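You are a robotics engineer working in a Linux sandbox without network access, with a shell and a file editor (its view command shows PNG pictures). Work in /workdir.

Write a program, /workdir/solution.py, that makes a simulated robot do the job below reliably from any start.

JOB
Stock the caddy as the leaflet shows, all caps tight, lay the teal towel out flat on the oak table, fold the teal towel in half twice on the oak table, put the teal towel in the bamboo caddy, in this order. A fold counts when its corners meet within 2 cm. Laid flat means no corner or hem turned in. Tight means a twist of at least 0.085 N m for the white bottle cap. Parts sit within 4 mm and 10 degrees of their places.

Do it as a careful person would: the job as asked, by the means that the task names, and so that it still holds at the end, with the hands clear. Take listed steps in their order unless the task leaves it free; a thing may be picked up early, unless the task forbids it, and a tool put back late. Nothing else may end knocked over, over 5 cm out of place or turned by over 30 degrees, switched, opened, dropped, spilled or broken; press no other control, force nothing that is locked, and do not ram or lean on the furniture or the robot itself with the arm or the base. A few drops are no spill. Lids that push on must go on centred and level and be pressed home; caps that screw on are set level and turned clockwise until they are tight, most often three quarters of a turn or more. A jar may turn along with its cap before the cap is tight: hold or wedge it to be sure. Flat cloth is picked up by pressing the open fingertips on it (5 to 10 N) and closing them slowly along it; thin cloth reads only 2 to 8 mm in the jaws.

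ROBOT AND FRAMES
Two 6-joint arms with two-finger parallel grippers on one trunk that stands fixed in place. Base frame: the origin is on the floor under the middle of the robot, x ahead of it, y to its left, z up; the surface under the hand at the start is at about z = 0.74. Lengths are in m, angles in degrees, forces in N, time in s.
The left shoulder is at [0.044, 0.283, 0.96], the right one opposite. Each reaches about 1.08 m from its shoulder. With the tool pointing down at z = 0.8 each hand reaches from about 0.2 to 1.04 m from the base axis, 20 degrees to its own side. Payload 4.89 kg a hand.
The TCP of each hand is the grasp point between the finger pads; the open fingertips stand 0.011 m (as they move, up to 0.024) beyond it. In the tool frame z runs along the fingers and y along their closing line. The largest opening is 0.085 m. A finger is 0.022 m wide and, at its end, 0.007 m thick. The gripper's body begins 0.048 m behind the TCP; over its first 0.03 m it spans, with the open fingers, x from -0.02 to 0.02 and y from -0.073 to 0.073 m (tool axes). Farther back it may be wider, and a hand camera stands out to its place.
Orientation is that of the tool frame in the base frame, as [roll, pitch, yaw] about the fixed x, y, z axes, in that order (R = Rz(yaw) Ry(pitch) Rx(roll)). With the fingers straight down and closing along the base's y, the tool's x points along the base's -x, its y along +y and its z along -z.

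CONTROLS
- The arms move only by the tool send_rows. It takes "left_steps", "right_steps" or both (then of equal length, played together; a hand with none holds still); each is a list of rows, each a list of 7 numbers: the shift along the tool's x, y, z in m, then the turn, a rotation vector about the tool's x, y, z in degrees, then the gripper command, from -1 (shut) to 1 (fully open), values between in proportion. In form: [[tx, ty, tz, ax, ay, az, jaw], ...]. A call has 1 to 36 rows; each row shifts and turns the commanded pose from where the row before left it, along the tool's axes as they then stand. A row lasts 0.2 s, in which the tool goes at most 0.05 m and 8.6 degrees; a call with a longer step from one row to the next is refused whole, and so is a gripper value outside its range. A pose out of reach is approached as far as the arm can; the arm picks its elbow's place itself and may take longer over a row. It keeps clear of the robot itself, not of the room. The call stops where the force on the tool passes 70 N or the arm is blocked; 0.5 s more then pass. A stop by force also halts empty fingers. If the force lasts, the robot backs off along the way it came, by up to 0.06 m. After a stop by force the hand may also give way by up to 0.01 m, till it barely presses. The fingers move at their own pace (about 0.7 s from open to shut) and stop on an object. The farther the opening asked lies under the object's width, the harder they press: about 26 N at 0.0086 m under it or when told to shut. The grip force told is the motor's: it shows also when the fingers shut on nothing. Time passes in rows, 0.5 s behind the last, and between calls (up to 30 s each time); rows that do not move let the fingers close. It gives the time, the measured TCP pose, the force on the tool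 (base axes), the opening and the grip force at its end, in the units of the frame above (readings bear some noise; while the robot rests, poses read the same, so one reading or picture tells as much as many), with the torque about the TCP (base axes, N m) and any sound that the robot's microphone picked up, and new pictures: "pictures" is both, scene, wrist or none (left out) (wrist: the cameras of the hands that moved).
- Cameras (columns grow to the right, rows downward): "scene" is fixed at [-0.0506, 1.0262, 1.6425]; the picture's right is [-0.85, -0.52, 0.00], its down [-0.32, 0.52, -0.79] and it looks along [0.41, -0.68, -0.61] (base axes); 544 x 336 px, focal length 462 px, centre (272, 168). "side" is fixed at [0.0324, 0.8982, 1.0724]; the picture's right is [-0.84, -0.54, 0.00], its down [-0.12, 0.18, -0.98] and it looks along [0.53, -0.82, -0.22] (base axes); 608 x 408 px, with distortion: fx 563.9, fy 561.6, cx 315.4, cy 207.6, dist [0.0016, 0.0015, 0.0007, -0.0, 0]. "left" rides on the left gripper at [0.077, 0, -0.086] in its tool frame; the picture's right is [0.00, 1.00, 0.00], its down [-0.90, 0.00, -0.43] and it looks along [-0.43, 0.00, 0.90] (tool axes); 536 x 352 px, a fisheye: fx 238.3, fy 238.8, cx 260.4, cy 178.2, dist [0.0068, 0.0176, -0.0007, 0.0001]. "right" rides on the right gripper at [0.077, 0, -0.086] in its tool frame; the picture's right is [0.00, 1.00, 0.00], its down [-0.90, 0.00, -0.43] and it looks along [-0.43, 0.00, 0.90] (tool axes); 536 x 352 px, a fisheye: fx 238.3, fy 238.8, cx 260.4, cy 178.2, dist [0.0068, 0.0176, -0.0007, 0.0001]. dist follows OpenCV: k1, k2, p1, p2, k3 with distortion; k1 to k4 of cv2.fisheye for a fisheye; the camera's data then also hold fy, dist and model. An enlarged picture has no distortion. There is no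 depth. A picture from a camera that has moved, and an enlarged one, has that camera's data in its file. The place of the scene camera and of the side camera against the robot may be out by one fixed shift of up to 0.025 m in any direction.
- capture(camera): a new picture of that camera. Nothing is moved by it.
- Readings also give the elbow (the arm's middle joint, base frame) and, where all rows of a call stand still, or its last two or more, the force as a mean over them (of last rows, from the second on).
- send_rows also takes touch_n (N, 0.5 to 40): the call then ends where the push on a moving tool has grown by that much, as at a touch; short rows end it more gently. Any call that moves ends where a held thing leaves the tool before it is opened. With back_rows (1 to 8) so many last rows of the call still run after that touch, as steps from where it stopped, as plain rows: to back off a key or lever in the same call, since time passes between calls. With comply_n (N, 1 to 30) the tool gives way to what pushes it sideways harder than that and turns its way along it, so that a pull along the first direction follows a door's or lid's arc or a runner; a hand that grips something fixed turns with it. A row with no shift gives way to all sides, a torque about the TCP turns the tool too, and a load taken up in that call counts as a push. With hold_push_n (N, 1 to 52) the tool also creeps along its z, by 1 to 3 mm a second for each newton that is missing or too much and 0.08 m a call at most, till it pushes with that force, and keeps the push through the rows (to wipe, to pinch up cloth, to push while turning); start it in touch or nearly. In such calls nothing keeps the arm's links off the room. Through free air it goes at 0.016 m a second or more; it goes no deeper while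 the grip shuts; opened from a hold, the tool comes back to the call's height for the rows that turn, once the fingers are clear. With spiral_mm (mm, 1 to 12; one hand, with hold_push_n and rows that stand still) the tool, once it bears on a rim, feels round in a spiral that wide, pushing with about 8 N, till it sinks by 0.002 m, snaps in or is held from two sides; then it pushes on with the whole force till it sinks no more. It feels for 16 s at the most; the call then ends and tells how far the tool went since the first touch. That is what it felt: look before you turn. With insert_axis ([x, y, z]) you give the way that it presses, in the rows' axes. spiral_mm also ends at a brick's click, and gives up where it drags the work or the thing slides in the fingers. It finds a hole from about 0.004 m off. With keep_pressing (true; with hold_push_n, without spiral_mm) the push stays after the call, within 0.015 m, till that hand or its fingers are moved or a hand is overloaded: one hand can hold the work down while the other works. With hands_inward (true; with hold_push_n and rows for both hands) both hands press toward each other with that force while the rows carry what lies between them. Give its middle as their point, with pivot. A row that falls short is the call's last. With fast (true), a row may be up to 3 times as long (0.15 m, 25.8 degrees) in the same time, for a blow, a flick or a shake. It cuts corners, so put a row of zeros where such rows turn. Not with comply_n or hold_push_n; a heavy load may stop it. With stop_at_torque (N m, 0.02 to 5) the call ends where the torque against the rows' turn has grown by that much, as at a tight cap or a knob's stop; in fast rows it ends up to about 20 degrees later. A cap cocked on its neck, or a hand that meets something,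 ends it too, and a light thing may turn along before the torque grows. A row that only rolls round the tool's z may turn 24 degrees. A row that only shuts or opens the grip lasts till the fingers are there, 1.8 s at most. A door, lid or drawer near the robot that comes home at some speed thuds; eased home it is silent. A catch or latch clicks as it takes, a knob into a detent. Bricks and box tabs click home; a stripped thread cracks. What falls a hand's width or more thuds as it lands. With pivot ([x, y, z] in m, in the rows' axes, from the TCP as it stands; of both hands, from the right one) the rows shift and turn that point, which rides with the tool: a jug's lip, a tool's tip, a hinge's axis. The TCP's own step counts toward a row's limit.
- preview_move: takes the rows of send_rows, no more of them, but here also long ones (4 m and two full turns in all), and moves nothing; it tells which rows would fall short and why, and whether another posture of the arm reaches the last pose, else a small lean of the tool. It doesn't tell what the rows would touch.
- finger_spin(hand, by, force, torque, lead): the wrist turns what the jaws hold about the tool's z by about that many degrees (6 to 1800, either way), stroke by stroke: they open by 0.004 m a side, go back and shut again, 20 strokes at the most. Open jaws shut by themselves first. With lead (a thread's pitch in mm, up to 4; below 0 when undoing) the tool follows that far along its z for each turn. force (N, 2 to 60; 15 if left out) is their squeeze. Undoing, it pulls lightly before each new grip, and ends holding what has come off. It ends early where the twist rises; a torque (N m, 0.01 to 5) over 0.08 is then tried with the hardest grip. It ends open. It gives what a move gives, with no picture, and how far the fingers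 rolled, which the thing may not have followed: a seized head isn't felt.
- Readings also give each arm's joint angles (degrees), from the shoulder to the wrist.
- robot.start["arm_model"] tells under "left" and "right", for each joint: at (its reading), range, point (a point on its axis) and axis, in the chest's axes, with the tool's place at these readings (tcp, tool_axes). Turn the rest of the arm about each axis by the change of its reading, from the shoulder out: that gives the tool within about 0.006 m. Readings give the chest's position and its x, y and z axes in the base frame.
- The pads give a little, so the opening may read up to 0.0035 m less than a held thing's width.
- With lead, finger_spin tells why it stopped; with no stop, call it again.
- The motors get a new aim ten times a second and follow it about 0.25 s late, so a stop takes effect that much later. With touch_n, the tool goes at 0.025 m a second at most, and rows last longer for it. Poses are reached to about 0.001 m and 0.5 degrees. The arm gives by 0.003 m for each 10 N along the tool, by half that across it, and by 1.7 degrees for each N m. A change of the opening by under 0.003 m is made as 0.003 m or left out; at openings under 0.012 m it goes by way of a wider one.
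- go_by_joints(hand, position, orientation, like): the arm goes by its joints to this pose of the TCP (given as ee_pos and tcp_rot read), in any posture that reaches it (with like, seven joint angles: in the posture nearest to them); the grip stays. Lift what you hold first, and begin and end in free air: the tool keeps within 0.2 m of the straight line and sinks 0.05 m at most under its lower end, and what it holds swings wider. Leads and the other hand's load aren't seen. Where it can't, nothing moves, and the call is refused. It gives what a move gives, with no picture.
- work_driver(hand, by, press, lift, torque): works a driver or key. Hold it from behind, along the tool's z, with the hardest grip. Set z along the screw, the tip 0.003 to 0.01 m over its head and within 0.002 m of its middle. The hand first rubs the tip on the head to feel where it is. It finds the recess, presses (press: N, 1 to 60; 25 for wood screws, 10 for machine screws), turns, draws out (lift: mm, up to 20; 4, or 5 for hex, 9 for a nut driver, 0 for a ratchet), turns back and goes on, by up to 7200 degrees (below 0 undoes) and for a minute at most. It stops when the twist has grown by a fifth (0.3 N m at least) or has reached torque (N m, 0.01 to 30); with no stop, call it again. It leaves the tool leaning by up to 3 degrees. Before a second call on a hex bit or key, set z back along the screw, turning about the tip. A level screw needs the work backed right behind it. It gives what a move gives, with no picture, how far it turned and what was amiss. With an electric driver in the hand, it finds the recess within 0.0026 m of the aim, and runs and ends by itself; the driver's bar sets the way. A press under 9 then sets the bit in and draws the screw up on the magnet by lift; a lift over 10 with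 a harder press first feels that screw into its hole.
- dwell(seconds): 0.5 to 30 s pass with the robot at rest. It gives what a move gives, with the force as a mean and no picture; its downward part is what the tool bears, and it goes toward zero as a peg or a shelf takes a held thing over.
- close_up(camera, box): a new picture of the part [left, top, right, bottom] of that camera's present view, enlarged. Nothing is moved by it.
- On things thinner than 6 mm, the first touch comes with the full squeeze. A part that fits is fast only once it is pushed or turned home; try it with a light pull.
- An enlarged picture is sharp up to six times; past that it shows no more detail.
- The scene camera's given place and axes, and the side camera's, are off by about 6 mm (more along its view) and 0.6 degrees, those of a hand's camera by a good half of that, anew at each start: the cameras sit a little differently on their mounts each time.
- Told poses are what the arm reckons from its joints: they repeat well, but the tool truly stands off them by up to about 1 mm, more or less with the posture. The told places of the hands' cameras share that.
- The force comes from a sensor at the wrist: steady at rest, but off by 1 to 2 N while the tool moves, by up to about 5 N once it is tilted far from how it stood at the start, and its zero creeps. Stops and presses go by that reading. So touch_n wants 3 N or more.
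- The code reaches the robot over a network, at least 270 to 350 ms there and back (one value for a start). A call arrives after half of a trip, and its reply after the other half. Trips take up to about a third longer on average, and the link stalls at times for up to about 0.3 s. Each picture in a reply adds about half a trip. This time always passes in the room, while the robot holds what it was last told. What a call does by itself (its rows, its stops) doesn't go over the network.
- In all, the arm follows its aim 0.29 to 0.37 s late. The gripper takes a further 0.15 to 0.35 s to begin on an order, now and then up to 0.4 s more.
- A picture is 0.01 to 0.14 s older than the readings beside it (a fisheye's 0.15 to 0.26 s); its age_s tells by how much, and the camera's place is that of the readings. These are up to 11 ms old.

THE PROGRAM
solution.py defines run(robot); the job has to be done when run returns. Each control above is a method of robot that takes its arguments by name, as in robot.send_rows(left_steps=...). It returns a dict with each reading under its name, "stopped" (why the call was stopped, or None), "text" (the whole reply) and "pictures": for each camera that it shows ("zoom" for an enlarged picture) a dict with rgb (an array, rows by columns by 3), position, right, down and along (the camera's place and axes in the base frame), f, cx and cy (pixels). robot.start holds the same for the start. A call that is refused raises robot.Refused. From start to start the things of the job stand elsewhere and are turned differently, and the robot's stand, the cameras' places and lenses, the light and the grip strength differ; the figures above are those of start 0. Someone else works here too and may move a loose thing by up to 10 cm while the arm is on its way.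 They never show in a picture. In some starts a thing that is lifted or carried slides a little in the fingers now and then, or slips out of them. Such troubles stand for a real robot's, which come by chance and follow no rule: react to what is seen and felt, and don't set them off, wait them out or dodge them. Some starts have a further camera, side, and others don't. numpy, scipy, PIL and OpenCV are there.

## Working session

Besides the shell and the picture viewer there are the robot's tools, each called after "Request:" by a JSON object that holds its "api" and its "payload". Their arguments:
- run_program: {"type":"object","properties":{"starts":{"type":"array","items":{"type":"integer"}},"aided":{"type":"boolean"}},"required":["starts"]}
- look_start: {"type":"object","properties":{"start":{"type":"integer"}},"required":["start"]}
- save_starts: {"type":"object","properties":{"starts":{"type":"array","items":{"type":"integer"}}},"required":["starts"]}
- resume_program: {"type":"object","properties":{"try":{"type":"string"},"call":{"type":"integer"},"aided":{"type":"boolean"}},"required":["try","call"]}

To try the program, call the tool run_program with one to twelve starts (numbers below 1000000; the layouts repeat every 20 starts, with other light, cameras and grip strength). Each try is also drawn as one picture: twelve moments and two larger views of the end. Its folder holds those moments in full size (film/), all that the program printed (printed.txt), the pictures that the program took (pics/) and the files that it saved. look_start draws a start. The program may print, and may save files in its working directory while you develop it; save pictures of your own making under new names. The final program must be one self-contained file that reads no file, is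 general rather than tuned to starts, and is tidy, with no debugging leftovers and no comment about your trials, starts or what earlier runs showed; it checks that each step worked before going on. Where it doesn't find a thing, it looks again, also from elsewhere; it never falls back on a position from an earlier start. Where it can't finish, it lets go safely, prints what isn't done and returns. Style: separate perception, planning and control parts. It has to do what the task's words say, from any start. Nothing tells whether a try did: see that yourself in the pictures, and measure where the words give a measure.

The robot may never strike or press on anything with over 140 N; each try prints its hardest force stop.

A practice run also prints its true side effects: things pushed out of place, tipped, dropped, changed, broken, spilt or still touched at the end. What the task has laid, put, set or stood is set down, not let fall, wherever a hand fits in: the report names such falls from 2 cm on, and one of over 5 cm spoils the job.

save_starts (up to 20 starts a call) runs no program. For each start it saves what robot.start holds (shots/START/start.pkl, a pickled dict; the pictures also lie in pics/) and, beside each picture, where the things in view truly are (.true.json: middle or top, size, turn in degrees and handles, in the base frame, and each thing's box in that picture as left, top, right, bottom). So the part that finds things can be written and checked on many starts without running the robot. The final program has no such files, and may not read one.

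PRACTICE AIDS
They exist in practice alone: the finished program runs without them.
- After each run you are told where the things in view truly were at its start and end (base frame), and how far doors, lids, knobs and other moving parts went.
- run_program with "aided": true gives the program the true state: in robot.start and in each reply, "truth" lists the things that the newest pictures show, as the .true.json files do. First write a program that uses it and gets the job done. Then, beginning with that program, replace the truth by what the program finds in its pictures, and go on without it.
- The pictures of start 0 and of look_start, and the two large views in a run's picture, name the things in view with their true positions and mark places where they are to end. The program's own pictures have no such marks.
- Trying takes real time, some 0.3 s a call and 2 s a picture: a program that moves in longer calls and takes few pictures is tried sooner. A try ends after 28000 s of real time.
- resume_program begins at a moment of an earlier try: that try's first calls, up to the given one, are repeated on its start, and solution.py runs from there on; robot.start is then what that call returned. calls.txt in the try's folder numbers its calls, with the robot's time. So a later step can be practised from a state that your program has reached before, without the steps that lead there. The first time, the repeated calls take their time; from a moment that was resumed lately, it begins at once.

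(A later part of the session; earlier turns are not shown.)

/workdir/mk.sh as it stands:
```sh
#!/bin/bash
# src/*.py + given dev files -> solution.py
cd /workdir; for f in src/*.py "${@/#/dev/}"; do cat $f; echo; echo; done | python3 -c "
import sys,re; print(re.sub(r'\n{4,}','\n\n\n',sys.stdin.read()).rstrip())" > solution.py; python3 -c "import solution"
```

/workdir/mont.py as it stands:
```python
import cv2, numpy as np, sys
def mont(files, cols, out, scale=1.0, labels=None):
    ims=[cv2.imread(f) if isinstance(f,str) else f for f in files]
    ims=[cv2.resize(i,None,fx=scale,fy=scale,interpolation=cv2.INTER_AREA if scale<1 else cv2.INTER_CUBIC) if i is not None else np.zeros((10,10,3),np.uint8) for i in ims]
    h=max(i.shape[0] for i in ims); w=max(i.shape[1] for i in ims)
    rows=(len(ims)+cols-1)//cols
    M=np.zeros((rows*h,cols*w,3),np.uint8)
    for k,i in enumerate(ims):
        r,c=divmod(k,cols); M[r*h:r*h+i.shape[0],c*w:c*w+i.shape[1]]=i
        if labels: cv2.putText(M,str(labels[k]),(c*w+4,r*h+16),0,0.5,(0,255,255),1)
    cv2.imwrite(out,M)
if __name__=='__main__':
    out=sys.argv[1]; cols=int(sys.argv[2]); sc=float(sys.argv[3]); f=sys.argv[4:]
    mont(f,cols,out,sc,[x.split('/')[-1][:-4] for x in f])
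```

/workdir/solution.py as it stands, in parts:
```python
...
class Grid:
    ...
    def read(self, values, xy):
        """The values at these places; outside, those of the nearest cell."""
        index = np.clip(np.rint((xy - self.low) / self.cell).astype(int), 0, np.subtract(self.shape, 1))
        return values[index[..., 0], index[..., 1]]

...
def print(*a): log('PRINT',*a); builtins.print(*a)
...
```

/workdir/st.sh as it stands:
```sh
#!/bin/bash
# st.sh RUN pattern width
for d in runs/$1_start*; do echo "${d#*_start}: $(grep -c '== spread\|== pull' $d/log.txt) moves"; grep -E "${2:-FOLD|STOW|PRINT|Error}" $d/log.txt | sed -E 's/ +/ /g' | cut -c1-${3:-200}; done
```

Request:
{"api": "run_program", "payload": {"starts": [140,150,149,124,163,171,180,185,186,187,192,198], "aided": true}}

```text
start 140: the program ran to its end; ended at 623 s after 289 calls; force stops 0; side effects: none; picture: runs/063_start140/film.png
truly, at the start (base frame, m): micellar water bottle middle [0.655, 0.315, 0.791], turned -21.0 degrees; cotton pad jar middle [0.704, 0.429, 0.773], turned -92.0 degrees; face brush middle [0.652, 0.24, 0.787], turned -131.0 degrees; white bottle cap middle [0.651, 0.1, 0.749], turned -39.0 degrees; bamboo jar lid middle [0.537, 0.36, 0.747], turned -105.0 degrees; brush cover middle [0.341, 0.321, 0.753], turned -180.0 degrees; teal towel middle [0.502, -0.344, 0.758], its own corners [[0.534, -0.282, 0.743], [0.533, -0.4, 0.743], [0.441, -0.49, 0.743], [0.466, -0.247, 0.743]], 40% lying open; oak table top [0.588, 0.03, 0.74], turned -90.0 degrees; bamboo caddy top [0.388, 0.175, 0.75], turned -90.0 degrees; leaflet middle [0.807, 0.152, 0.873], turned -89.0 degrees; bamboo caddy middle [0.428, 0.175, 0.756], turned -90.0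 degrees; dust cover middle [0.553, 0.545, 0.745], turned -90.0 degrees; purple colour pan middle [0.473, 0.545, 0.745], turned -90.0 degrees; dust cover middle [0.553, 0.62, 0.745], turned -90.0 degrees
truly, at the end (base frame, m): micellar water bottle middle [0.535, 0.241, 0.801], turned 19.0 degrees; cotton pad jar middle [0.533, 0.176, 0.783], turned 118.0 degrees; face brush middle [0.533, 0.105, 0.797], turned 177.0 degrees; white bottle cap middle [0.535, 0.241, 0.849], turned 28.0 degrees; bamboo jar lid middle [0.533, 0.176, 0.815], turned 166.0 degrees; brush cover middle [0.533, 0.105, 0.839], turned -180.0 degrees; teal towel middle [0.388, 0.184, 0.762], its own corners [[0.321, 0.248, 0.771], [0.322, 0.261, 0.761], [0.317, 0.256, 0.758], [0.318, 0.25, 0.753]], 27% lying open; oak table top [0.588, 0.03, 0.74], turned -90.0 degrees; bamboo caddy top [0.388, 0.175, 0.75], turned -90.0 degrees; hair claw middle [0.468, -0.63, 0.792], turned -20.0 degrees; purple colour pan middle [0.473, 0.545, 0.745], turned -90.0 degrees; orange colour pan middle [0.393, 0.545, 0.745], turned -90.0 degrees; cream pot middle [0.358, -0.64, 0.785], turned -90.0 degrees; dust cover middle [0.553, 0.545, 0.745], turned -90.0 degrees; dust cover middle [0.318, 0.545, 0.745], turned -90.0 degrees; pink colour pan middle [0.473, 0.62, 0.745], turned -90.0 degrees
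setback: stopped in row 8 (left hand): the held thing left the tool; the commanded pose is now the measured one
done

start 150: the program ran to its end; ended at 628 s after 260 calls; force stops 0; side effects: none; picture: runs/063_start150/film.png
truly, at the start (base frame, m): micellar water bottle middle [0.477, 0.394, 0.791], turned -102.0 degrees; cotton pad jar middle [0.715, -0.067, 0.773], turned -40.0 degrees; face brush middle [0.787, 0.24, 0.787], turned 161.0 degrees; white bottle cap middle [0.631, 0.264, 0.749], turned 10.0 degrees; bamboo jar lid middle [0.547, 0.319, 0.747], turned -6.0 degrees; brush cover middle [0.766, 0.176, 0.753], turned -117.0 degrees; teal towel middle [0.674, -0.472, 0.761], its own corners [[0.691, -0.409, 0.743], [0.708, -0.527, 0.743], [0.641, -0.582, 0.796], [0.631, -0.37, 0.743]], 35% lying open; oak table top [0.738, -0.02, 0.74], turned -90.0 degrees; bamboo caddy top [0.538, 0.125, 0.75], turned -90.0 degrees; bamboo caddy middle [0.578, 0.125, 0.756], turned -90.0 degrees; orange colour pan middle [0.543, 0.495, 0.745], turned -90.0 degrees; purple colour pan middle [0.623, 0.495, 0.745], turned -90.0 degrees; dust cover middle [0.468, 0.495, 0.745], turned -90.0 degrees; dust cover middle [0.703, 0.495, 0.745], turned -90.0 degrees; red colour pan middle [0.543, 0.57, 0.745], turned -90.0 degrees; pink colour pan middle [0.623, 0.57, 0.745], turned -90.0 degrees
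truly, at the end (base frame, m): micellar water bottle middle [0.685, 0.192, 0.801], turned 151.0 degrees; cotton pad jar middle [0.684, 0.125, 0.783], turned 50.0 degrees; face brush middle [0.684, 0.055, 0.797], turned 157.0 degrees; white bottle cap middle [0.685, 0.192, 0.849], turned -103.0 degrees; bamboo jar lid middle [0.684, 0.125, 0.815], turned 83.0 degrees; brush cover middle [0.684, 0.055, 0.839], turned -155.0 degrees; teal towel middle [0.535, 0.132, 0.763], its own corners [[0.462, 0.198, 0.774], [0.47, 0.208, 0.769], [0.465, 0.202, 0.761], [0.467, 0.201, 0.753]], 26% lying open; oak table top [0.738, -0.02, 0.74], turned -90.0 degrees; bamboo caddy top [0.538, 0.125, 0.75], turned -90.0 degrees; dust cover middle [0.468, 0.495, 0.745], turned -90.0 degrees; orange colour pan middle [0.543, 0.495, 0.745], turned -90.0 degrees; dust cover middle [0.468, 0.57, 0.745], turned -90.0 degrees; red colour pan middle [0.543, 0.57, 0.745], turned -90.0 degrees; purple colour pan middle [0.623, 0.495, 0.745], turned -90.0 degrees; cream pot middle [0.508, -0.69, 0.785], turned -90.0 degrees; pink colour pan middle [0.623, 0.57, 0.745], turned -90.0 degrees
done

start 149: the program ran to its end; ended at 522 s after 235 calls; force stops 0; side effects: none; picture: runs/063_start149/film.png
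truly, at the start (base frame, m): micellar water bottle middle [0.326, 0.535, 0.791], turned 147.0 degrees; cotton pad jar middle [0.565, 0.067, 0.773], turned 163.0 degrees; face brush middle [0.491, 0.446, 0.787], turned 22.0 degrees; white bottle cap middle [0.411, 0.519, 0.749], turned 2.0 degrees; bamboo jar lid middle [0.531, 0.554, 0.747], turned 61.0 degrees; brush cover middle [0.615, 0.331, 0.753], turned -70.0 degrees; teal towel middle [0.531, -0.326, 0.76], its own corners [[0.543, -0.241, 0.743], [0.578, -0.367, 0.742], [0.569, -0.405, 0.782], [0.444, -0.23, 0.743]], 34% lying open; oak table top [0.588, 0.13, 0.74], turned -90.0 degrees; bamboo caddy top [0.388, 0.275, 0.75], turned -90.0 degrees; bamboo caddy middle [0.428, 0.275, 0.756], turned -90.0 degrees; purple colour pan middle [0.473, 0.645, 0.745], turned -90.0 degrees; leaflet middle [0.82, 0.349, 0.873], turned -90.0 degrees; dust cover middle [0.553, 0.645, 0.745], turned -90.0 degrees; orange colour pan middle [0.393, 0.645, 0.745], turned -90.0 degrees; dust cover middle [0.318, 0.645, 0.745], turned -90.0 degrees; pink colour pan middle [0.473, 0.72, 0.745], turned -90.0 degrees
truly, at the end (base frame, m): micellar water bottle middle [0.535, 0.341, 0.801], turned -143.0 degrees; cotton pad jar middle [0.533, 0.275, 0.783], turned 78.0 degrees; face brush middle [0.534, 0.205, 0.797], turned 22.0 degrees; white bottle cap middle [0.535, 0.341, 0.849], turned 165.0 degrees; bamboo jar lid middle [0.533, 0.275, 0.815], turned 135.0 degrees; brush cover middle [0.534, 0.205, 0.839], turned -108.0 degrees; teal towel middle [0.386, 0.28, 0.762], its own corners [[0.317, 0.347, 0.753], [0.317, 0.349, 0.77], [0.322, 0.363, 0.765], [0.323, 0.361, 0.759]], 26% lying open; oak table top [0.588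, 0.13, 0.74], turned -90.0 degrees; bamboo caddy top [0.388, 0.275, 0.75], turned -90.0 degrees; hair claw middle [0.468, -0.53, 0.792], turned -20.0 degrees; cream pot middle [0.358, -0.54, 0.785], turned -90.0 degrees; folded blue shorts middle [0.419, -0.595, 0.764], turned -89.0 degrees; folded purple shorts middle [0.411, -0.598, 0.748], turned -91.0 degrees; bamboo caddy middle [0.428, 0.275, 0.756], turned -90.0 degrees; yellow dish middle [0.623, -0.52, 0.751], turned -90.0 degrees; purple colour pan middle [0.473, 0.645, 0.745], turned -90.0 degrees
done

start 124: the program ran to its end; ended at 1355 s after 564 calls; force stops 0; side effects: none; picture: runs/063_start124/film.png
truly, at the start (base frame, m): micellar water bottle middle [0.486, 0.394, 0.791], turned 164.0 degrees; cotton pad jar middle [0.496, 0.274, 0.773], turned -118.0 degrees; face brush middle [0.57, 0.281, 0.787], turned 118.0 degrees; white bottle cap middle [0.371, 0.277, 0.749], turned 45.0 degrees; bamboo jar lid middle [0.586, 0.38, 0.747], turned -142.0 degrees; brush cover middle [0.674, 0.131, 0.753], turned -154.0 degrees; teal towel middle [0.573, -0.402, 0.759], its own corners [[0.589, -0.326, 0.743], [0.619, -0.45, 0.743], [0.558, -0.569, 0.745], [0.522, -0.328, 0.743]], 40% lying open; oak table top [0.638, -0.02, 0.74], turned -90.0 degrees; bamboo caddy top [0.5, 0.017, 0.75], turned -6.0 degrees; bamboo caddy middle [0.504, 0.057, 0.756], turned -6.0 degrees; leaflet middle [0.844, 0.08, 0.873], turned -86.0 degrees; purple colour pan middle [0.523, 0.495, 0.745], turned -90.0 degrees; dust cover middle [0.603, 0.495, 0.745], turned -90.0 degrees; orange colour pan middle [0.443, 0.495, 0.745], turned -90.0 degrees; dust cover middle [0.368, 0.495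, 0.745], turned -90.0 degrees
truly, at the end (base frame, m): micellar water bottle middle [0.451, 0.168, 0.801], turned 112.0 degrees; cotton pad jar middle [0.514, 0.162, 0.783], turned -123.0 degrees; face brush middle [0.585, 0.154, 0.797], turned 112.0 degrees; white bottle cap middle [0.451, 0.168, 0.849], turned 179.0 degrees; bamboo jar lid middle [0.514, 0.162, 0.816], turned -147.0 degrees; brush cover middle [0.585, 0.154, 0.839], turned 171.0 degrees; teal towel middle [0.497, 0.017, 0.762], its own corners [[0.416, -0.046, 0.763], [0.425, -0.042, 0.773], [0.424, -0.051, 0.753], [0.42, -0.047, 0.757]], 26% lying open; oak table top [0.638, -0.02, 0.74], turned -90.0 degrees; bamboo caddy top [0.5, 0.017, 0.75], turned -6.0 degrees; orange colour pan middle [0.443, 0.495, 0.745], turned -90.0 degrees; purple colour pan middle [0.523, 0.495, 0.745], turned -90.0 degrees; dust cover middle [0.368, 0.495, 0.745], turned -90.0 degrees; red colour pan middle [0.443, 0.57, 0.745], turned -90.0 degrees; pink colour pan middle [0.523, 0.57, 0.745], turned -90.0 degrees; dust cover middle [0.603, 0.495, 0.745], turned -90.0 degrees; hair claw middle [0.518, -0.68, 0.792], turned -20.0 degrees
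setback: the folded towel in the tray is not neat
setback: the corners of the second fold lie too far apart
setback: the corners of the second fold lie too far apart
setback: the corners of the second fold lie too far apart
setback: the second fold is not neat
done

start 163: the program ran to its end; ended at 628 s after 282 calls; force stops 0; side effects: none; picture: runs/063_start163/film.png
truly, at the start (base frame, m): micellar water bottle middle [0.475, 0.453, 0.791], turned 126.0 degrees; cotton pad jar middle [0.624, 0.426, 0.773], turned -106.0 degrees; face brush middle [0.73, 0.29, 0.787], turned -58.0 degrees; white bottle cap middle [0.554, 0.438, 0.749], turned 43.0 degrees; bamboo jar lid middle [0.716, 0.421, 0.747], turned -23.0 degrees; brush cover middle [0.73, 0.145, 0.753], turned -118.0 degrees; teal towel middle [0.629, -0.336, 0.759], its own corners [[0.657, -0.256, 0.743], [0.651, -0.38, 0.743], [0.59, -0.483, 0.765], [0.593, -0.241, 0.743]], 36% lying open; oak table top [0.688, 0.08, 0.74], turned -90.0 degrees; bamboo caddy top [0.488, 0.225, 0.75], turned -90.0 degrees; bamboo caddy middle [0.528, 0.225, 0.756], turned -90.0 degrees; leaflet middle [0.899, 0.211, 0.873], turned -89.0 degrees; purple colour pan middle [0.573, 0.595, 0.745], turned -90.0 degrees; dust cover middle [0.653, 0.595, 0.745], turned -90.0 degrees; orange colour pan middle [0.493, 0.595, 0.745], turned -90.0 degrees; dust cover middle [0.418, 0.595, 0.745], turned -90.0 degrees
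truly, at the end (base frame, m): micellar water bottle middle [0.633, 0.29, 0.801], turned -172.0 degrees; cotton pad jar middle [0.633, 0.225, 0.783], turned 162.0 degrees; face brush middle [0.634, 0.155, 0.797], turned -58.0 degrees; white bottle cap middle [0.633, 0.29, 0.849], turned -159.0 degrees; bamboo jar lid middle [0.633, 0.225, 0.815], turned -113.0 degrees; brush cover middle [0.634, 0.155, 0.839], turned -155.0 degrees; teal towel middle [0.488, 0.227, 0.762], its own corners [[0.421, 0.293, 0.77], [0.419, 0.306, 0.764], [0.418, 0.304, 0.758], [0.425, 0.298, 0.753]], 26% lying open; oak table top [0.688, 0.08, 0.74], turned -90.0 degrees; bamboo caddy top [0.488, 0.225, 0.75], turned -90.0 degrees; cream pot middle [0.458, -0.59, 0.785], turned -90.0 degrees; hair claw middle [0.568, -0.58, 0.792], turned -20.0 degrees; folded blue shorts middle [0.519, -0.645, 0.764], turned -89.0 degrees; orange colour pan middle [0.493, 0.595, 0.745], turned -90.0 degrees; dust cover middle [0.418, 0.595, 0.745], turned -90.0 degrees; folded purple shorts middle [0.511, -0.648, 0.748], turned -91.0 degrees; bamboo caddy middle [0.528, 0.225, 0.756], turned -90.0 degrees
done

start 171: the program ran to its end; ended at 502 s after 226 calls; force stops 0; side effects: none; picture: runs/063_start171/film.png
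truly, at the start (base frame, m): micellar water bottle middle [0.474, 0.37, 0.791], turned 86.0 degrees; cotton pad jar middle [0.372, 0.32, 0.773], turned -80.0 degrees; face brush middle [0.755, 0.228, 0.787], turned 85.0 degrees; white bottle cap middle [0.563, 0.289, 0.749], turned 32.0 degrees; bamboo jar lid middle [0.717, 0.29, 0.747], turned -88.0 degrees; brush cover middle [0.752, -0.005, 0.753], turned 151.0 degrees; teal towel middle [0.632, -0.411, 0.758], its own corners [[0.645, -0.332, 0.743], [0.68, -0.452, 0.742], [0.623, -0.578, 0.744], [0.536, -0.317, 0.743]], 41% lying open; oak table top [0.688, -0.02, 0.74], turned -90.0 degrees; bamboo caddy top [0.488, 0.125, 0.75], turned -90.0 degrees; bamboo caddy middle [0.528, 0.125, 0.756], turned -90.0 degrees; leaflet middle [0.916, 0.097, 0.873], turned -90.0 degrees; dust cover middle [0.653, 0.495, 0.745], turned -90.0 degrees; purple colour pan middle [0.573, 0.495, 0.745], turned -90.0 degrees; orange colour pan middle [0.493, 0.495, 0.745], turned -90.0 degrees; dust cover middle [0.653, 0.57, 0.745], turned -90.0 degrees
truly, at the end (base frame, m): micellar water bottle middle [0.635, 0.189, 0.801], turned 127.0 degrees; cotton pad jar middle [0.634, 0.127, 0.783], turned -170.0 degrees; face brush middle [0.634, 0.056, 0.797], turned 83.0 degrees; white bottle cap middle [0.635, 0.189, 0.849], turned 175.0 degrees; bamboo jar lid middle [0.634, 0.127, 0.815], turned -178.0 degrees; brush cover middle [0.634, 0.056, 0.839], turned 151.0 degrees; teal towel middle [0.486, 0.127, 0.762], its own corners [[0.421, 0.198, 0.753], [0.419, 0.195, 0.77], [0.422, 0.206, 0.765], [0.422, 0.203, 0.759]], 26% lying open; oak table top [0.688, -0.02, 0.74], turned -90.0 degrees; bamboo caddy top [0.488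, 0.125, 0.75], turned -90.0 degrees; orange colour pan middle [0.493, 0.495, 0.745], turned -90.0 degrees; dust cover middle [0.418, 0.495, 0.745], turned -90.0 degrees; purple colour pan middle [0.573, 0.495, 0.745], turned -90.0 degrees; red colour pan middle [0.493, 0.57, 0.745], turned -90.0 degrees; dust cover middle [0.418, 0.57, 0.745], turned -90.0 degrees; cream pot middle [0.458, -0.69, 0.785], turned -90.0 degrees; pink colour pan middle [0.573, 0.57, 0.745], turned -90.0 degrees
done

start 180: the program ran to its end; ended at 590 s after 256 calls; force stops 0; side effects: none; picture: runs/063_start180/film.png
truly, at the start (base frame, m): micellar water bottle middle [0.655, 0.315, 0.791], turned -21.0 degrees; cotton pad jar middle [0.704, 0.429, 0.773], turned -92.0 degrees; face brush middle [0.652, 0.24, 0.787], turned -131.0 degrees; white bottle cap middle [0.651, 0.1, 0.749], turned -39.0 degrees; bamboo jar lid middle [0.537, 0.36, 0.747], turned -105.0 degrees; brush cover middle [0.341, 0.321, 0.753], turned -180.0 degrees; teal towel middle [0.502, -0.344, 0.758], its own corners [[0.534, -0.282, 0.743], [0.533, -0.4, 0.743], [0.441, -0.49, 0.743], [0.466, -0.247, 0.743]], 40% lying open; oak table top [0.588, 0.03, 0.74], turned -90.0 degrees; bamboo caddy top [0.388, 0.175, 0.75], turned -90.0 degrees; leaflet middle [0.807, 0.152, 0.873], turned -89.0 degrees; dust cover middle [0.553, 0.545, 0.745], turned -90.0 degrees; bamboo caddy middle [0.428, 0.175, 0.756], turned -90.0 degrees; leaflet middle [0.727, 0.71, 0.873], turned -90.0 degrees; purple colour pan middle [0.473, 0.545, 0.745], turned -90.0 degrees; dust cover middle [0.553, 0.62, 0.745], turned -90.0 degrees
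truly, at the end (base frame, m): micellar water bottle middle [0.535, 0.24, 0.801], turned -131.0 degrees; cotton pad jar middle [0.532, 0.174, 0.783], turned 118.0 degrees; face brush middle [0.534, 0.104, 0.797], turned 176.0 degrees; white bottle cap middle [0.535, 0.24, 0.849], turned 96.0 degrees; bamboo jar lid middle [0.532, 0.174, 0.815], turned -15.0 degrees; brush cover middle [0.534, 0.104, 0.839], turned 91.0 degrees; teal towel middle [0.388, 0.179, 0.762], its own corners [[0.317, 0.254, 0.758], [0.325, 0.245, 0.753], [0.316, 0.241, 0.774], [0.316, 0.255, 0.769]], 27% lying open; oak table top [0.588, 0.03, 0.74], turned -90.0 degrees; bamboo caddy top [0.388, 0.175, 0.75], turned -90.0 degrees; hair claw middle [0.468, -0.63, 0.792], turned -20.0 degrees; purple colour pan middle [0.473, 0.545, 0.745], turned -90.0 degrees; orange colour pan middle [0.393, 0.545, 0.745], turned -90.0 degrees; cream pot middle [0.358, -0.64, 0.785], turned -90.0 degrees; dust cover middle [0.553, 0.545, 0.745], turned -90.0 degrees; dust cover middle [0.318, 0.545, 0.745], turned -90.0 degrees; pink colour pan middle [0.473, 0.62, 0.745], turned -90.0 degrees
done

start 185: the program ran to its end; ended at 503 s after 236 calls; force stops 0; side effects: none; picture: runs/063_start185/film.png
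truly, at the start (base frame, m): micellar water bottle middle [0.377, 0.391, 0.791], turned 171.0 degrees; cotton pad jar middle [0.51, 0.424, 0.773], turned -108.0 degrees; face brush middle [0.613, 0.33, 0.787], turned -102.0 degrees; white bottle cap middle [0.5, 0.315, 0.749], turned 42.0 degrees; bamboo jar lid middle [0.664, -0.048, 0.747], turned -80.0 degrees; brush cover middle [0.683, 0.15, 0.753], turned -74.0 degrees; teal towel middle [0.605, -0.447, 0.759], its own corners [[0.627, -0.362, 0.743], [0.642, -0.499, 0.743], [0.638, -0.561, 0.76], [0.57, -0.37, 0.743]], 32% lying open; oak table top [0.638, -0.02, 0.74], turned -90.0 degrees; bamboo caddy top [0.438, 0.125, 0.75], turned -90.0 degrees; bamboo caddy middle [0.478, 0.125, 0.756], turned -90.0 degrees; leaflet middle [0.866, 0.135, 0.873], turned -88.0 degrees
truly, at the end (base frame, m): micellar water bottle middle [0.584, 0.193, 0.801], turned -136.0 degrees; cotton pad jar middle [0.584, 0.126, 0.783], turned 132.0 degrees; face brush middle [0.584, 0.056, 0.797], turned -101.0 degrees; white bottle cap middle [0.584, 0.193, 0.849], turned -175.0 degrees; bamboo jar lid middle [0.584, 0.126, 0.815], turned -170.0 degrees; brush cover middle [0.584, 0.056, 0.839], turned -89.0 degrees; teal towel middle [0.436, 0.125, 0.762], its own corners [[0.366, 0.19, 0.753], [0.368, 0.193, 0.774], [0.358, 0.19, 0.765], [0.365, 0.197, 0.759]], 25% lying open; oak table top [0.638, -0.02, 0.74], turned -90.0 degrees; bamboo caddy top [0.438, 0.125, 0.75], turned -90.0 degrees; orange colour pan middle [0.443, 0.495, 0.745], turned -90.0 degrees; purple colour pan middle [0.523, 0.495, 0.745], turned -90.0 degrees; dust cover middle [0.368, 0.495, 0.745], turned -90.0 degrees; red colour pan middle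 [0.443, 0.57, 0.745], turned -90.0 degrees; pink colour pan middle [0.523, 0.57, 0.745], turned -90.0 degrees; dust cover middle [0.368, 0.57, 0.745], turned -90.0 degrees; dust cover middle [0.603, 0.495, 0.745], turned -90.0 degrees
done

start 186: the program ran to its end; ended at 525 s after 241 calls; force stops 0; side effects: none; picture: runs/063_start186/film.png
truly, at the start (base frame, m): micellar water bottle middle [0.606, 0.348, 0.791], turned -39.0 degrees; cotton pad jar middle [0.464, 0.365, 0.773], turned 171.0 degrees; face brush middle [0.625, 0.256, 0.787], turned 60.0 degrees; white bottle cap middle [0.576, 0.431, 0.749], turned -61.0 degrees; bamboo jar lid middle [0.339, 0.449, 0.747], turned 106.0 degrees; brush cover middle [0.624, 0.157, 0.753], turned -166.0 degrees; teal towel middle [0.564, -0.401, 0.76], its own corners [[0.588, -0.311, 0.745], [0.612, -0.447, 0.743], [0.567, -0.538, 0.784], [0.474, -0.309, 0.743]], 39% lying open; oak table top [0.588, 0.03, 0.74], turned -90.0 degrees; bamboo caddy top [0.388, 0.175, 0.75], turned -90.0 degrees; dust cover middle [0.553, 0.545, 0.745], turned -90.0 degrees; purple colour pan middle [0.473, 0.545, 0.745], turned -90.0 degrees; dust cover middle [0.553, 0.62, 0.745], turned -90.0 degrees; leaflet middle [0.727, 0.71, 0.873], turned -90.0 degrees; pink colour pan middle [0.473, 0.62, 0.745], turned -90.0 degrees; orange colour pan middle [0.393, 0.545, 0.745], turned -90.0 degrees; bamboo caddy middle [0.428, 0.175, 0.756], turned -90.0 degrees
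truly, at the end (base frame, m): micellar water bottle middle [0.533, 0.242, 0.801], turned 31.0 degrees; cotton pad jar middle [0.533, 0.175, 0.783], turned 27.0 degrees; face brush middle [0.533, 0.106, 0.797], turned 90.0 degrees; white bottle cap middle [0.533, 0.242, 0.849], turned 105.0 degrees; bamboo jar lid middle [0.533, 0.175, 0.815], turned 23.0 degrees; brush cover middle [0.533, 0.106, 0.839], turned -158.0 degrees; teal towel middle [0.389, 0.181, 0.762], its own corners [[0.321, 0.249, 0.753], [0.321, 0.246, 0.772], [0.318, 0.256, 0.764], [0.316, 0.252, 0.759]], 27% lying open; oak table top [0.588, 0.03, 0.74], turned -90.0 degrees; bamboo caddy top [0.388, 0.175, 0.75], turned -90.0 degrees; hair claw middle [0.468, -0.63, 0.792], turned -20.0 degrees; purple colour pan middle [0.473, 0.545, 0.745], turned -90.0 degrees; orange colour pan middle [0.393, 0.545, 0.745], turned -90.0 degrees; cream pot middle [0.358, -0.64, 0.785], turned -90.0 degrees; dust cover middle [0.553, 0.545, 0.745], turned -90.0 degrees; dust cover middle [0.318, 0.545, 0.745], turned -90.0 degrees; pink colour pan middle [0.473, 0.62, 0.745], turned -90.0 degrees
done

start 187: the program ran to its end; ended at 571 s after 253 calls; force stops 0; side effects: none; picture: runs/063_start187/film.png
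truly, at the start (base frame, m): micellar water bottle middle [0.408, 0.305, 0.791], turned -96.0 degrees; cotton pad jar middle [0.523, 0.337, 0.773], turned 180.0 degrees; face brush middle [0.493, -0.061, 0.787], turned -169.0 degrees; white bottle cap middle [0.627, 0.258, 0.749], turned 180.0 degrees; bamboo jar lid middle [0.311, 0.314, 0.747], turned -150.0 degrees; brush cover middle [0.482, 0.412, 0.753], turned 77.0 degrees; teal towel middle [0.58, -0.429, 0.758], its own corners [[0.595, -0.346, 0.743], [0.63, -0.472, 0.742], [0.569, -0.591, 0.758], [0.541, -0.359, 0.743]], 39% lying open; oak table top [0.588, -0.02, 0.74], turned -90.0 degrees; bamboo caddy top [0.388, 0.125, 0.75], turned -90.0 degrees; leaflet middle [0.78, 0.205, 0.873], turned -95.0 degrees; bamboo caddy middle [0.428, 0.125, 0.756], turned -90.0 degrees; yellow dish middle [0.623, -0.67, 0.751], turned -90.0 degrees; dust cover middle [0.553, 0.495, 0.745], turned -90.0 degrees; pink shorts middle [0.802, -0.709, 0.776], its own corners (two of the hem, then the upper outer ends) [[0.757, -0.698, 0.744], [0.766, -0.829, 0.744], [0.87, -0.827, 0.748], [0.895, -0.679, 0.745]], the middle of its top edge [0.822, -0.785, 0.744], 18% lying open; purple colour pan middle [0.473, 0.495, 0.745], turned -90.0 degrees; hair claw middle [0.468, -0.68, 0.792], turned -20.0 degrees
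truly, at the end (base frame, m): micellar water bottle middle [0.534, 0.191, 0.801], turned -36.0 degrees; cotton pad jar middle [0.534, 0.126, 0.783], turned 90.0 degrees; face brush middle [0.532, 0.055, 0.797], turned -170.0 degrees; white bottle cap middle [0.534, 0.191, 0.849], turned -13.0 degrees; bamboo jar lid middle [0.534, 0.126, 0.815], turned 142.0 degrees; brush cover middle [0.532, 0.055, 0.839], turned 75.0 degrees; teal towel middle [0.387, 0.127, 0.762], its own corners [[0.322, 0.199, 0.753], [0.314, 0.194, 0.77], [0.318, 0.201, 0.764], [0.324, 0.203, 0.758]], 26% lying open; oak table top [0.588, -0.02, 0.74], turned -90.0 degrees; bamboo caddy top [0.388, 0.125, 0.75], turned -90.0 degrees; purple colour pan middle [0.473, 0.495, 0.745], turned -90.0 degrees; orange colour pan middle [0.393, 0.495, 0.745], turned -90.0 degrees; dust cover middle [0.553, 0.495, 0.745], turned -90.0 degrees; pink colour pan middle [0.473, 0.57, 0.745], turned -90.0 degrees; dust cover middle [0.318, 0.495, 0.745], turned -90.0 degrees; red colour pan middle [0.393, 0.57, 0.745], turned -90.0 degrees; hair claw middle [0.468, -0.68, 0.792], turned -20.0 degrees
done

start 192: the program ran to its end; ended at 629 s after 263 calls; force stops 0; side effects: none; picture: runs/063_start192/film.png
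truly, at the start (base frame, m): micellar water bottle middle [0.43, 0.517, 0.791], turned 133.0 degrees; cotton pad jar middle [0.286, 0.494, 0.773], turned 103.0 degrees; face brush middle [0.353, 0.486, 0.787], turned -170.0 degrees; white bottle cap middle [0.605, 0.467, 0.749], turned -53.0 degrees; bamboo jar lid middle [0.601, 0.276, 0.747], turned 114.0 degrees; brush cover middle [0.508, 0.451, 0.753], turned -149.0 degrees; teal towel middle [0.49, -0.3, 0.758], its own corners [[0.51, -0.215, 0.743], [0.539, -0.342, 0.742], [0.477, -0.433, 0.785], [0.399, -0.198, 0.743]], 40% lying open; oak table top [0.538, 0.13, 0.74], turned -90.0 degrees; bamboo caddy top [0.338, 0.275, 0.75], turned -90.0 degrees; leaflet middle [0.767, 0.247, 0.873], turned -87.0 degrees; dust cover middle [0.503, 0.645, 0.745], turned -90.0 degrees; purple colour pan middle [0.423, 0.645, 0.745], turned -90.0 degrees; dust cover middle [0.503, 0.72, 0.745], turned -90.0 degrees; leaflet middle [0.677, 0.81, 0.873], turned -90.0 degrees; bamboo caddy middle [0.378, 0.275, 0.756], turned -90.0 degrees; pink colour pan middle [0.423, 0.72, 0.745], turned -90.0 degrees
truly, at the end (base frame, m): micellar water bottle middle [0.484, 0.342, 0.801], turned 8.0 degrees; cotton pad jar middle [0.483, 0.274, 0.783], turned 178.0 degrees; face brush middle [0.483, 0.205, 0.797], turned -170.0 degrees; white bottle cap middle [0.484, 0.342, 0.849], turned 98.0 degrees; bamboo jar lid middle [0.483, 0.274, 0.815], turned 167.0 degrees; brush cover middle [0.483, 0.205, 0.839], turned -147.0 degrees; teal towel middle [0.338, 0.279, 0.762], its own corners [[0.271, 0.35, 0.753], [0.267, 0.344, 0.772], [0.269, 0.358, 0.765], [0.276, 0.358, 0.759]], 27% lying open; oak table top [0.538, 0.13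, 0.74], turned -90.0 degrees; bamboo caddy top [0.338, 0.275, 0.75], turned -90.0 degrees; hair claw middle [0.418, -0.53, 0.792], turned -20.0 degrees; cream pot middle [0.308, -0.54, 0.785], turned -90.0 degrees; folded blue shorts middle [0.369, -0.595, 0.764], turned -89.0 degrees; yellow dish middle [0.573, -0.52, 0.751], turned -90.0 degrees; folded purple shorts middle [0.361, -0.598, 0.748], turned -91.0 degrees; bamboo caddy middle [0.378, 0.275, 0.756], turned -90.0 degrees; purple colour pan middle [0.423, 0.645, 0.745], turned -90.0 degrees
done

start 198: the program ran to its end; ended at 542 s after 240 calls; force stops 0; side effects: none; picture: runs/063_start198/film.png
truly, at the start (base frame, m): micellar water bottle middle [0.407, 0.377, 0.791], turned -91.0 degrees; cotton pad jar middle [0.54, 0.512, 0.773], turned -172.0 degrees; face brush middle [0.66, 0.055, 0.787], turned 75.0 degrees; white bottle cap middle [0.328, 0.431, 0.749], turned 76.0 degrees; bamboo jar lid middle [0.534, 0.404, 0.747], turned -107.0 degrees; brush cover middle [0.661, 0.369, 0.753], turned -18.0 degrees; teal towel middle [0.627, -0.331, 0.759], its own corners [[0.651, -0.245, 0.743], [0.668, -0.375, 0.743], [0.604, -0.476, 0.776], [0.591, -0.246, 0.743]], 36% lying open; oak table top [0.638, 0.08, 0.74], turned -90.0 degrees; bamboo caddy top [0.438, 0.225, 0.75], turned -90.0 degrees; dust cover middle [0.603, 0.595, 0.745], turned -90.0 degrees; leaflet middle [0.864, 0.228, 0.873], turned -90.0 degrees; purple colour pan middle [0.523, 0.595, 0.745], turned -90.0 degrees; dust cover middle [0.603, 0.67, 0.745], turned -90.0 degrees; leaflet middle [0.777, 0.76, 0.873], turned -90.0 degrees; pink colour pan middle [0.523, 0.67, 0.745], turned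 -90.0 degrees; orange colour pan middle [0.443, 0.595, 0.745], turned -90.0 degrees
truly, at the end (base frame, m): micellar water bottle middle [0.585, 0.291, 0.801], turned -23.0 degrees; cotton pad jar middle [0.583, 0.225, 0.783], turned 112.0 degrees; face brush middle [0.584, 0.156, 0.797], turned 76.0 degrees; white bottle cap middle [0.585, 0.291, 0.849], turned -117.0 degrees; bamboo jar lid middle [0.583, 0.225, 0.815], turned 163.0 degrees; brush cover middle [0.584, 0.156, 0.839], turned -18.0 degrees; teal towel middle [0.438, 0.235, 0.763], its own corners [[0.379, 0.307, 0.753], [0.372, 0.299, 0.772], [0.366, 0.312, 0.763], [0.372, 0.312, 0.756]], 26% lying open; oak table top [0.638, 0.08, 0.74], turned -90.0 degrees; bamboo caddy top [0.438, 0.225, 0.75], turned -90.0 degrees; hair claw middle [0.518, -0.58, 0.792], turned -20.0 degrees; cream pot middle [0.408, -0.59, 0.785], turned -90.0 degrees; folded blue shorts middle [0.469, -0.645, 0.764], turned -89.0 degrees; folded purple shorts middle [0.461, -0.648, 0.748], turned -91.0 degrees; orange colour pan middle [0.443, 0.595, 0.745], turned -90.0 degrees; purple colour pan middle [0.523, 0.595, 0.745], turned -90.0 degrees; bamboo caddy middle [0.478, 0.225, 0.756], turned -90.0 degrees
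done
```

```bash
cd /workdir; ./st.sh 063 'FOLD[12]|STOW|GAUGE|PRINT|CLEAR|brush_down|make_room|lift_out' 125 | grep -v '^ FOLD1' | paste -s | sed -E 's/\t([0-9]+: [0-9]+ moves)/\n\1/g; s/\[\[[^ ]*\]\] box [^ ]* f[0-9.]* //g; s/\t//g; s/CLEAR ([0-9.]+) [^\n]*/CLEAR \1/g' | cut -c1-900
```

```text
124: 14 moves FOLD2 spread 19/20 r0.016 ok GAUGE 17.5 STOW spread 12/18 r0.027 NO mid [-2,1]PRINT setback: the folded towel in the tray is not neat FOLD2 spread 20/22 r0.017 ok GAUGE 21.0PRINT setback: the corners of the second fold lie too far apart== brush_down  FOLD2 spread 20/22 r0.017 ok GAUGE 20.8PRINT setback: the corners of the second fold lie too far apartPRINT setback: the corners of the second fold lie too far apart FOLD2 spread 59/74 r0.060 NOPRINT setback: the second fold is not neat== brush_down  FOLD2 spread 14/22 r0.017 ok GAUGE 12.5 STOW spread 10/22 r0.018 ok mid [0,2] GAUGE 11.7PRINT done CLEAR 0.036
140: 3 movesPRINT setback: stopped in row 8 (left hand): the held thing left the tool; the commanded pose is now the measured one FOLD2 spread 19/22 r0.015 ok GAUGE 12.0 STOW spread 13/18 r0.012 ok mid [2,6] GAUGE 16.2PRINT done CLEAR 0.036
149: 2 moves FOLD2 spread 14/19 r0.011 ok GAUGE 14.0 STOW spread 17/21 r0.010 ok mid [0,3] GAUGE 15.2PRINT done CLEAR 0.024
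150: 4 moves FOLD2 spread 16/25 r0.011 ok GAUGE 17.0 STOW spread 13/22 r0.012 ok mid [-1,4] GAUGE 13.1PRINT done CLEAR 0.036
163: 4 moves FOLD2 spread 13/17 r0.010 ok GAUGE 17.5 STOW spread 13/18 r0.012 ok mid [0,-1] GAUGE 12.5PRINT done CLEAR 0.036
171: 2 moves FOLD2 spread 16/18 r0.020 ok GAUGE 15.2 STOW spread 11/17 r0.013 ok mid [1,-1] GAUGE 11.2PRINT done CLEAR 0.035
180: 3 moves FOLD2 spread 11/20 r0.012 ok GAUGE 12.0 STOW spread 14/23 r0.010 ok mid [0,2] GAUGE 14.5PRINT done CLEAR 0.024
185: 2 moves FOLD2 spread 9/21 r0.011 ok GAUGE 13.0 STOW spread 10/21 r0.012 ok mid [-2,-3] GAUGE 9.0PRINT done CLEAR 0.037
186: 2 moves FOLD2 spread 14/19 r0.012 ok GAUGE 12.4 STOW spread 10/19 r0.016 ok mid [2,4] GAUGE 8.7PRINT done CLEAR 0.036
187: 3 moves FOLD2 spread 15/19 r0.016 ok GAUGE 11.7 STOW spread 13/19 r0.011 ok mid [0,0] GAUGE 8.9PRINT done CLEAR 0.024
192: 3 moves FOLD2 spread 19/24 r0.012 ok GAUGE 11.2 STOW spread 17/21 r0.013 ok mid [0,1] GAUGE 12.9PRINT done CLEAR 0.036
198: 2 moves FOLD2 spread 13/22 r0.010 ok GAUGE 10.1 STOW spread 14/22 r0.011 ok mid [-2,9] GAUGE 10.6PRINT done CLEAR 0.036
```

```bash
cd /workdir; grep 'STOW' runs/063_start124/log.txt; grep -h '  STOW' runs/06[0-3]_*/log.txt runs/058_*/log.txt | sed -E 's/.*spread ([0-9]+).*box \[([0-9,]+)\] f([0-9.]+) r([0-9.]+) (ok|NO).*/\1 \2 \3 \4 \5/' | python3 -c "
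import sys,numpy as np
R=[l.split() for l in sys.stdin]; B=np.array([[int(x) for x in r[1].split(',')] for r in R]); print(len(R),B.min(0),B.max(0),min(r[2] for r in R),max(r[3] for r in R)); print([r for r in R if r[4]=='NO'])"; python3 mont.py v/a.png 2 0.6 $(ls runs/063_start124/zSTOW* | head -2); ./mk.sh && echo built; awk 'length>120' solution.py | wc -l; wc -l solution.py; python3 - <<'E'
import ast,re
s=open('solution.py').read(); t=ast.parse(s)
names=[n.name for n in ast.walk(t) if isinstance(n,(ast.FunctionDef,ast.ClassDef))]+[x.id for n in t.body if isinstance(n,ast.Assign) for g in n.targets for x in ast.walk(g) if isinstance(x,ast.Name)]
print([n for n in names if len(re.findall(r'\b'+n+r'\b',s))<2 and not n.startswith('__')])
print(re.findall(r'.*(?:truth|open\(|pickle|debug|trial|imwrite|TODO).*',s))
E
```

```text
   STOW spread 12/18 [[6,7,6],[4,9,11],[-2,-2,18]] box [144,119,157,108] f1.00 r0.027 NO mid [-2,1]
   STOW spread 10/22 [[4,4,4],[4,9,10],[9,0,20]] box [145,152,142,141] f0.99 r0.018 ok mid [0,2]
59 [142 119 138 108] [158 159 157 151] 0.99 0.027
[['12', '144,119,157,108', '1.00', '0.027', 'NO']]
built
0
2431 solution.py
[]
['        """The colour steps against the normals at points (places, trials, 3), as shares of each place\'s brightness."""', '        trial = apply(values)', '        errors = [weight * np.sum((view.project(at_height(trial.place(local), CADDY_TOP_Z)) - pixels) * across, -1)']
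```

View /workdir/v/a.png

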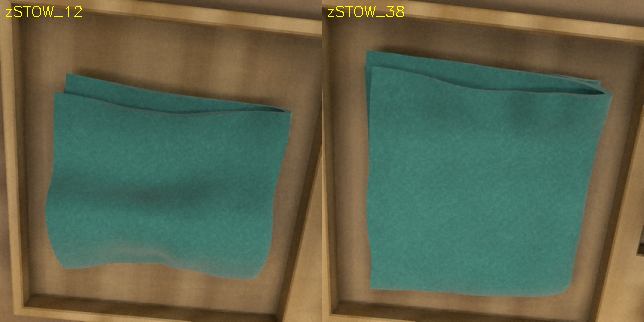

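```bash
cd /workdir; grep -n 'guess' src/b_see.py | head -3; sed -i 's/(places, trials, 3)/(places, shifts, 3)/; s/trial = apply(values)/moved = apply(values)/; s/trial\.place(local)/moved.place(local)/' src/b_see.py; grep -n 'trial\|moved' src/b_see.py; ./mk.sh && echo built && cp solution.py solution_064.py; awk 'length>120' solution.py | wc -l; sed -n 180,224p src/b_see.py
```

```text
191:        moved = apply(values)
192:        errors = [weight * np.sum((view.project(at_height(moved.place(local), CADDY_TOP_Z)) - pixels) * across, -1)
built
0
def fit_caddy(views, caddy, standing=(), calibrate=False, windows=(0.006, 0.003, 0.002)):
    """Refines the caddy's pose and, if asked, the camera's mount. Also gives the share of edges that fit."""
    mount = views[0].mount
    prior = np.array([0.004, 0.004, 0.006, 0.007, 0.007, 0.007])

    def apply(values):
        if calibrate:
            mount.error = values[3:] * prior
        return Caddy(values[:2] / 100, values[2])

    def misfit(values):
        moved = apply(values)
        errors = [weight * np.sum((view.project(at_height(moved.place(local), CADDY_TOP_Z)) - pixels) * across, -1)
                  for view, (local, pixels, across, weight, _) in zip(views, edges)]
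        return np.concatenate(errors)

    values = vec(caddy.middle * 100, caddy.yaw, mount.error / prior if calibrate else [])
    for window in windows:
        edges = [measure_caddy_edges(view, apply(values), window, standing) for view in views]
        if sum(len(found[0]) for found in edges) < 20:
            return caddy, 0.0
        values = robust_fit(misfit, values, scale=0.4, pull=vec(0, 0, 0, np.full(len(values) - 3, 1.0)))
    share = np.sum(np.abs(misfit(values)) < 0.6) / sum(found[-1] for found in edges)
    return apply(values), share


def fit_mount(ahead, turned, near):
    """Fits the camera's mount and the caddy to views that all face ahead and to views from other sides.

    The fit is started from the shift of the camera that each turned view suggests, and the best result is kept.
    """
    mount, grid, fits = ahead[0].mount, Grid.around(near, 0.25, 0.003), []
    mount.error = np.zeros(6)
    seen, *others = (fit_caddy(views, search_caddy(views, grid))[0] for views in [ahead] + [[view] for view in turned])
    shifts = [np.linalg.solve(turn((0, 0, 1), yaw_of(view.tool_rot))[:2, :2] - np.eye(2), seen.middle - other.middle)
              for view, other in zip(turned, others)]
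    for shift in [vec(0, 0)] + shifts:
        mount.error = vec(vec(shift, 0) @ ahead[0].told_axes, 0, 0, 0)
        fit = fit_caddy(ahead + turned, Caddy(seen.middle + shift, seen.yaw), calibrate=True,
                        windows=(0.008, 0.006, 0.004, 0.004, 0.003, 0.002))
        fits.append((*fit, mount.error))
    caddy, share, mount.error = max(fits, key=lambda fit: fit[1])
    return caddy, share
```

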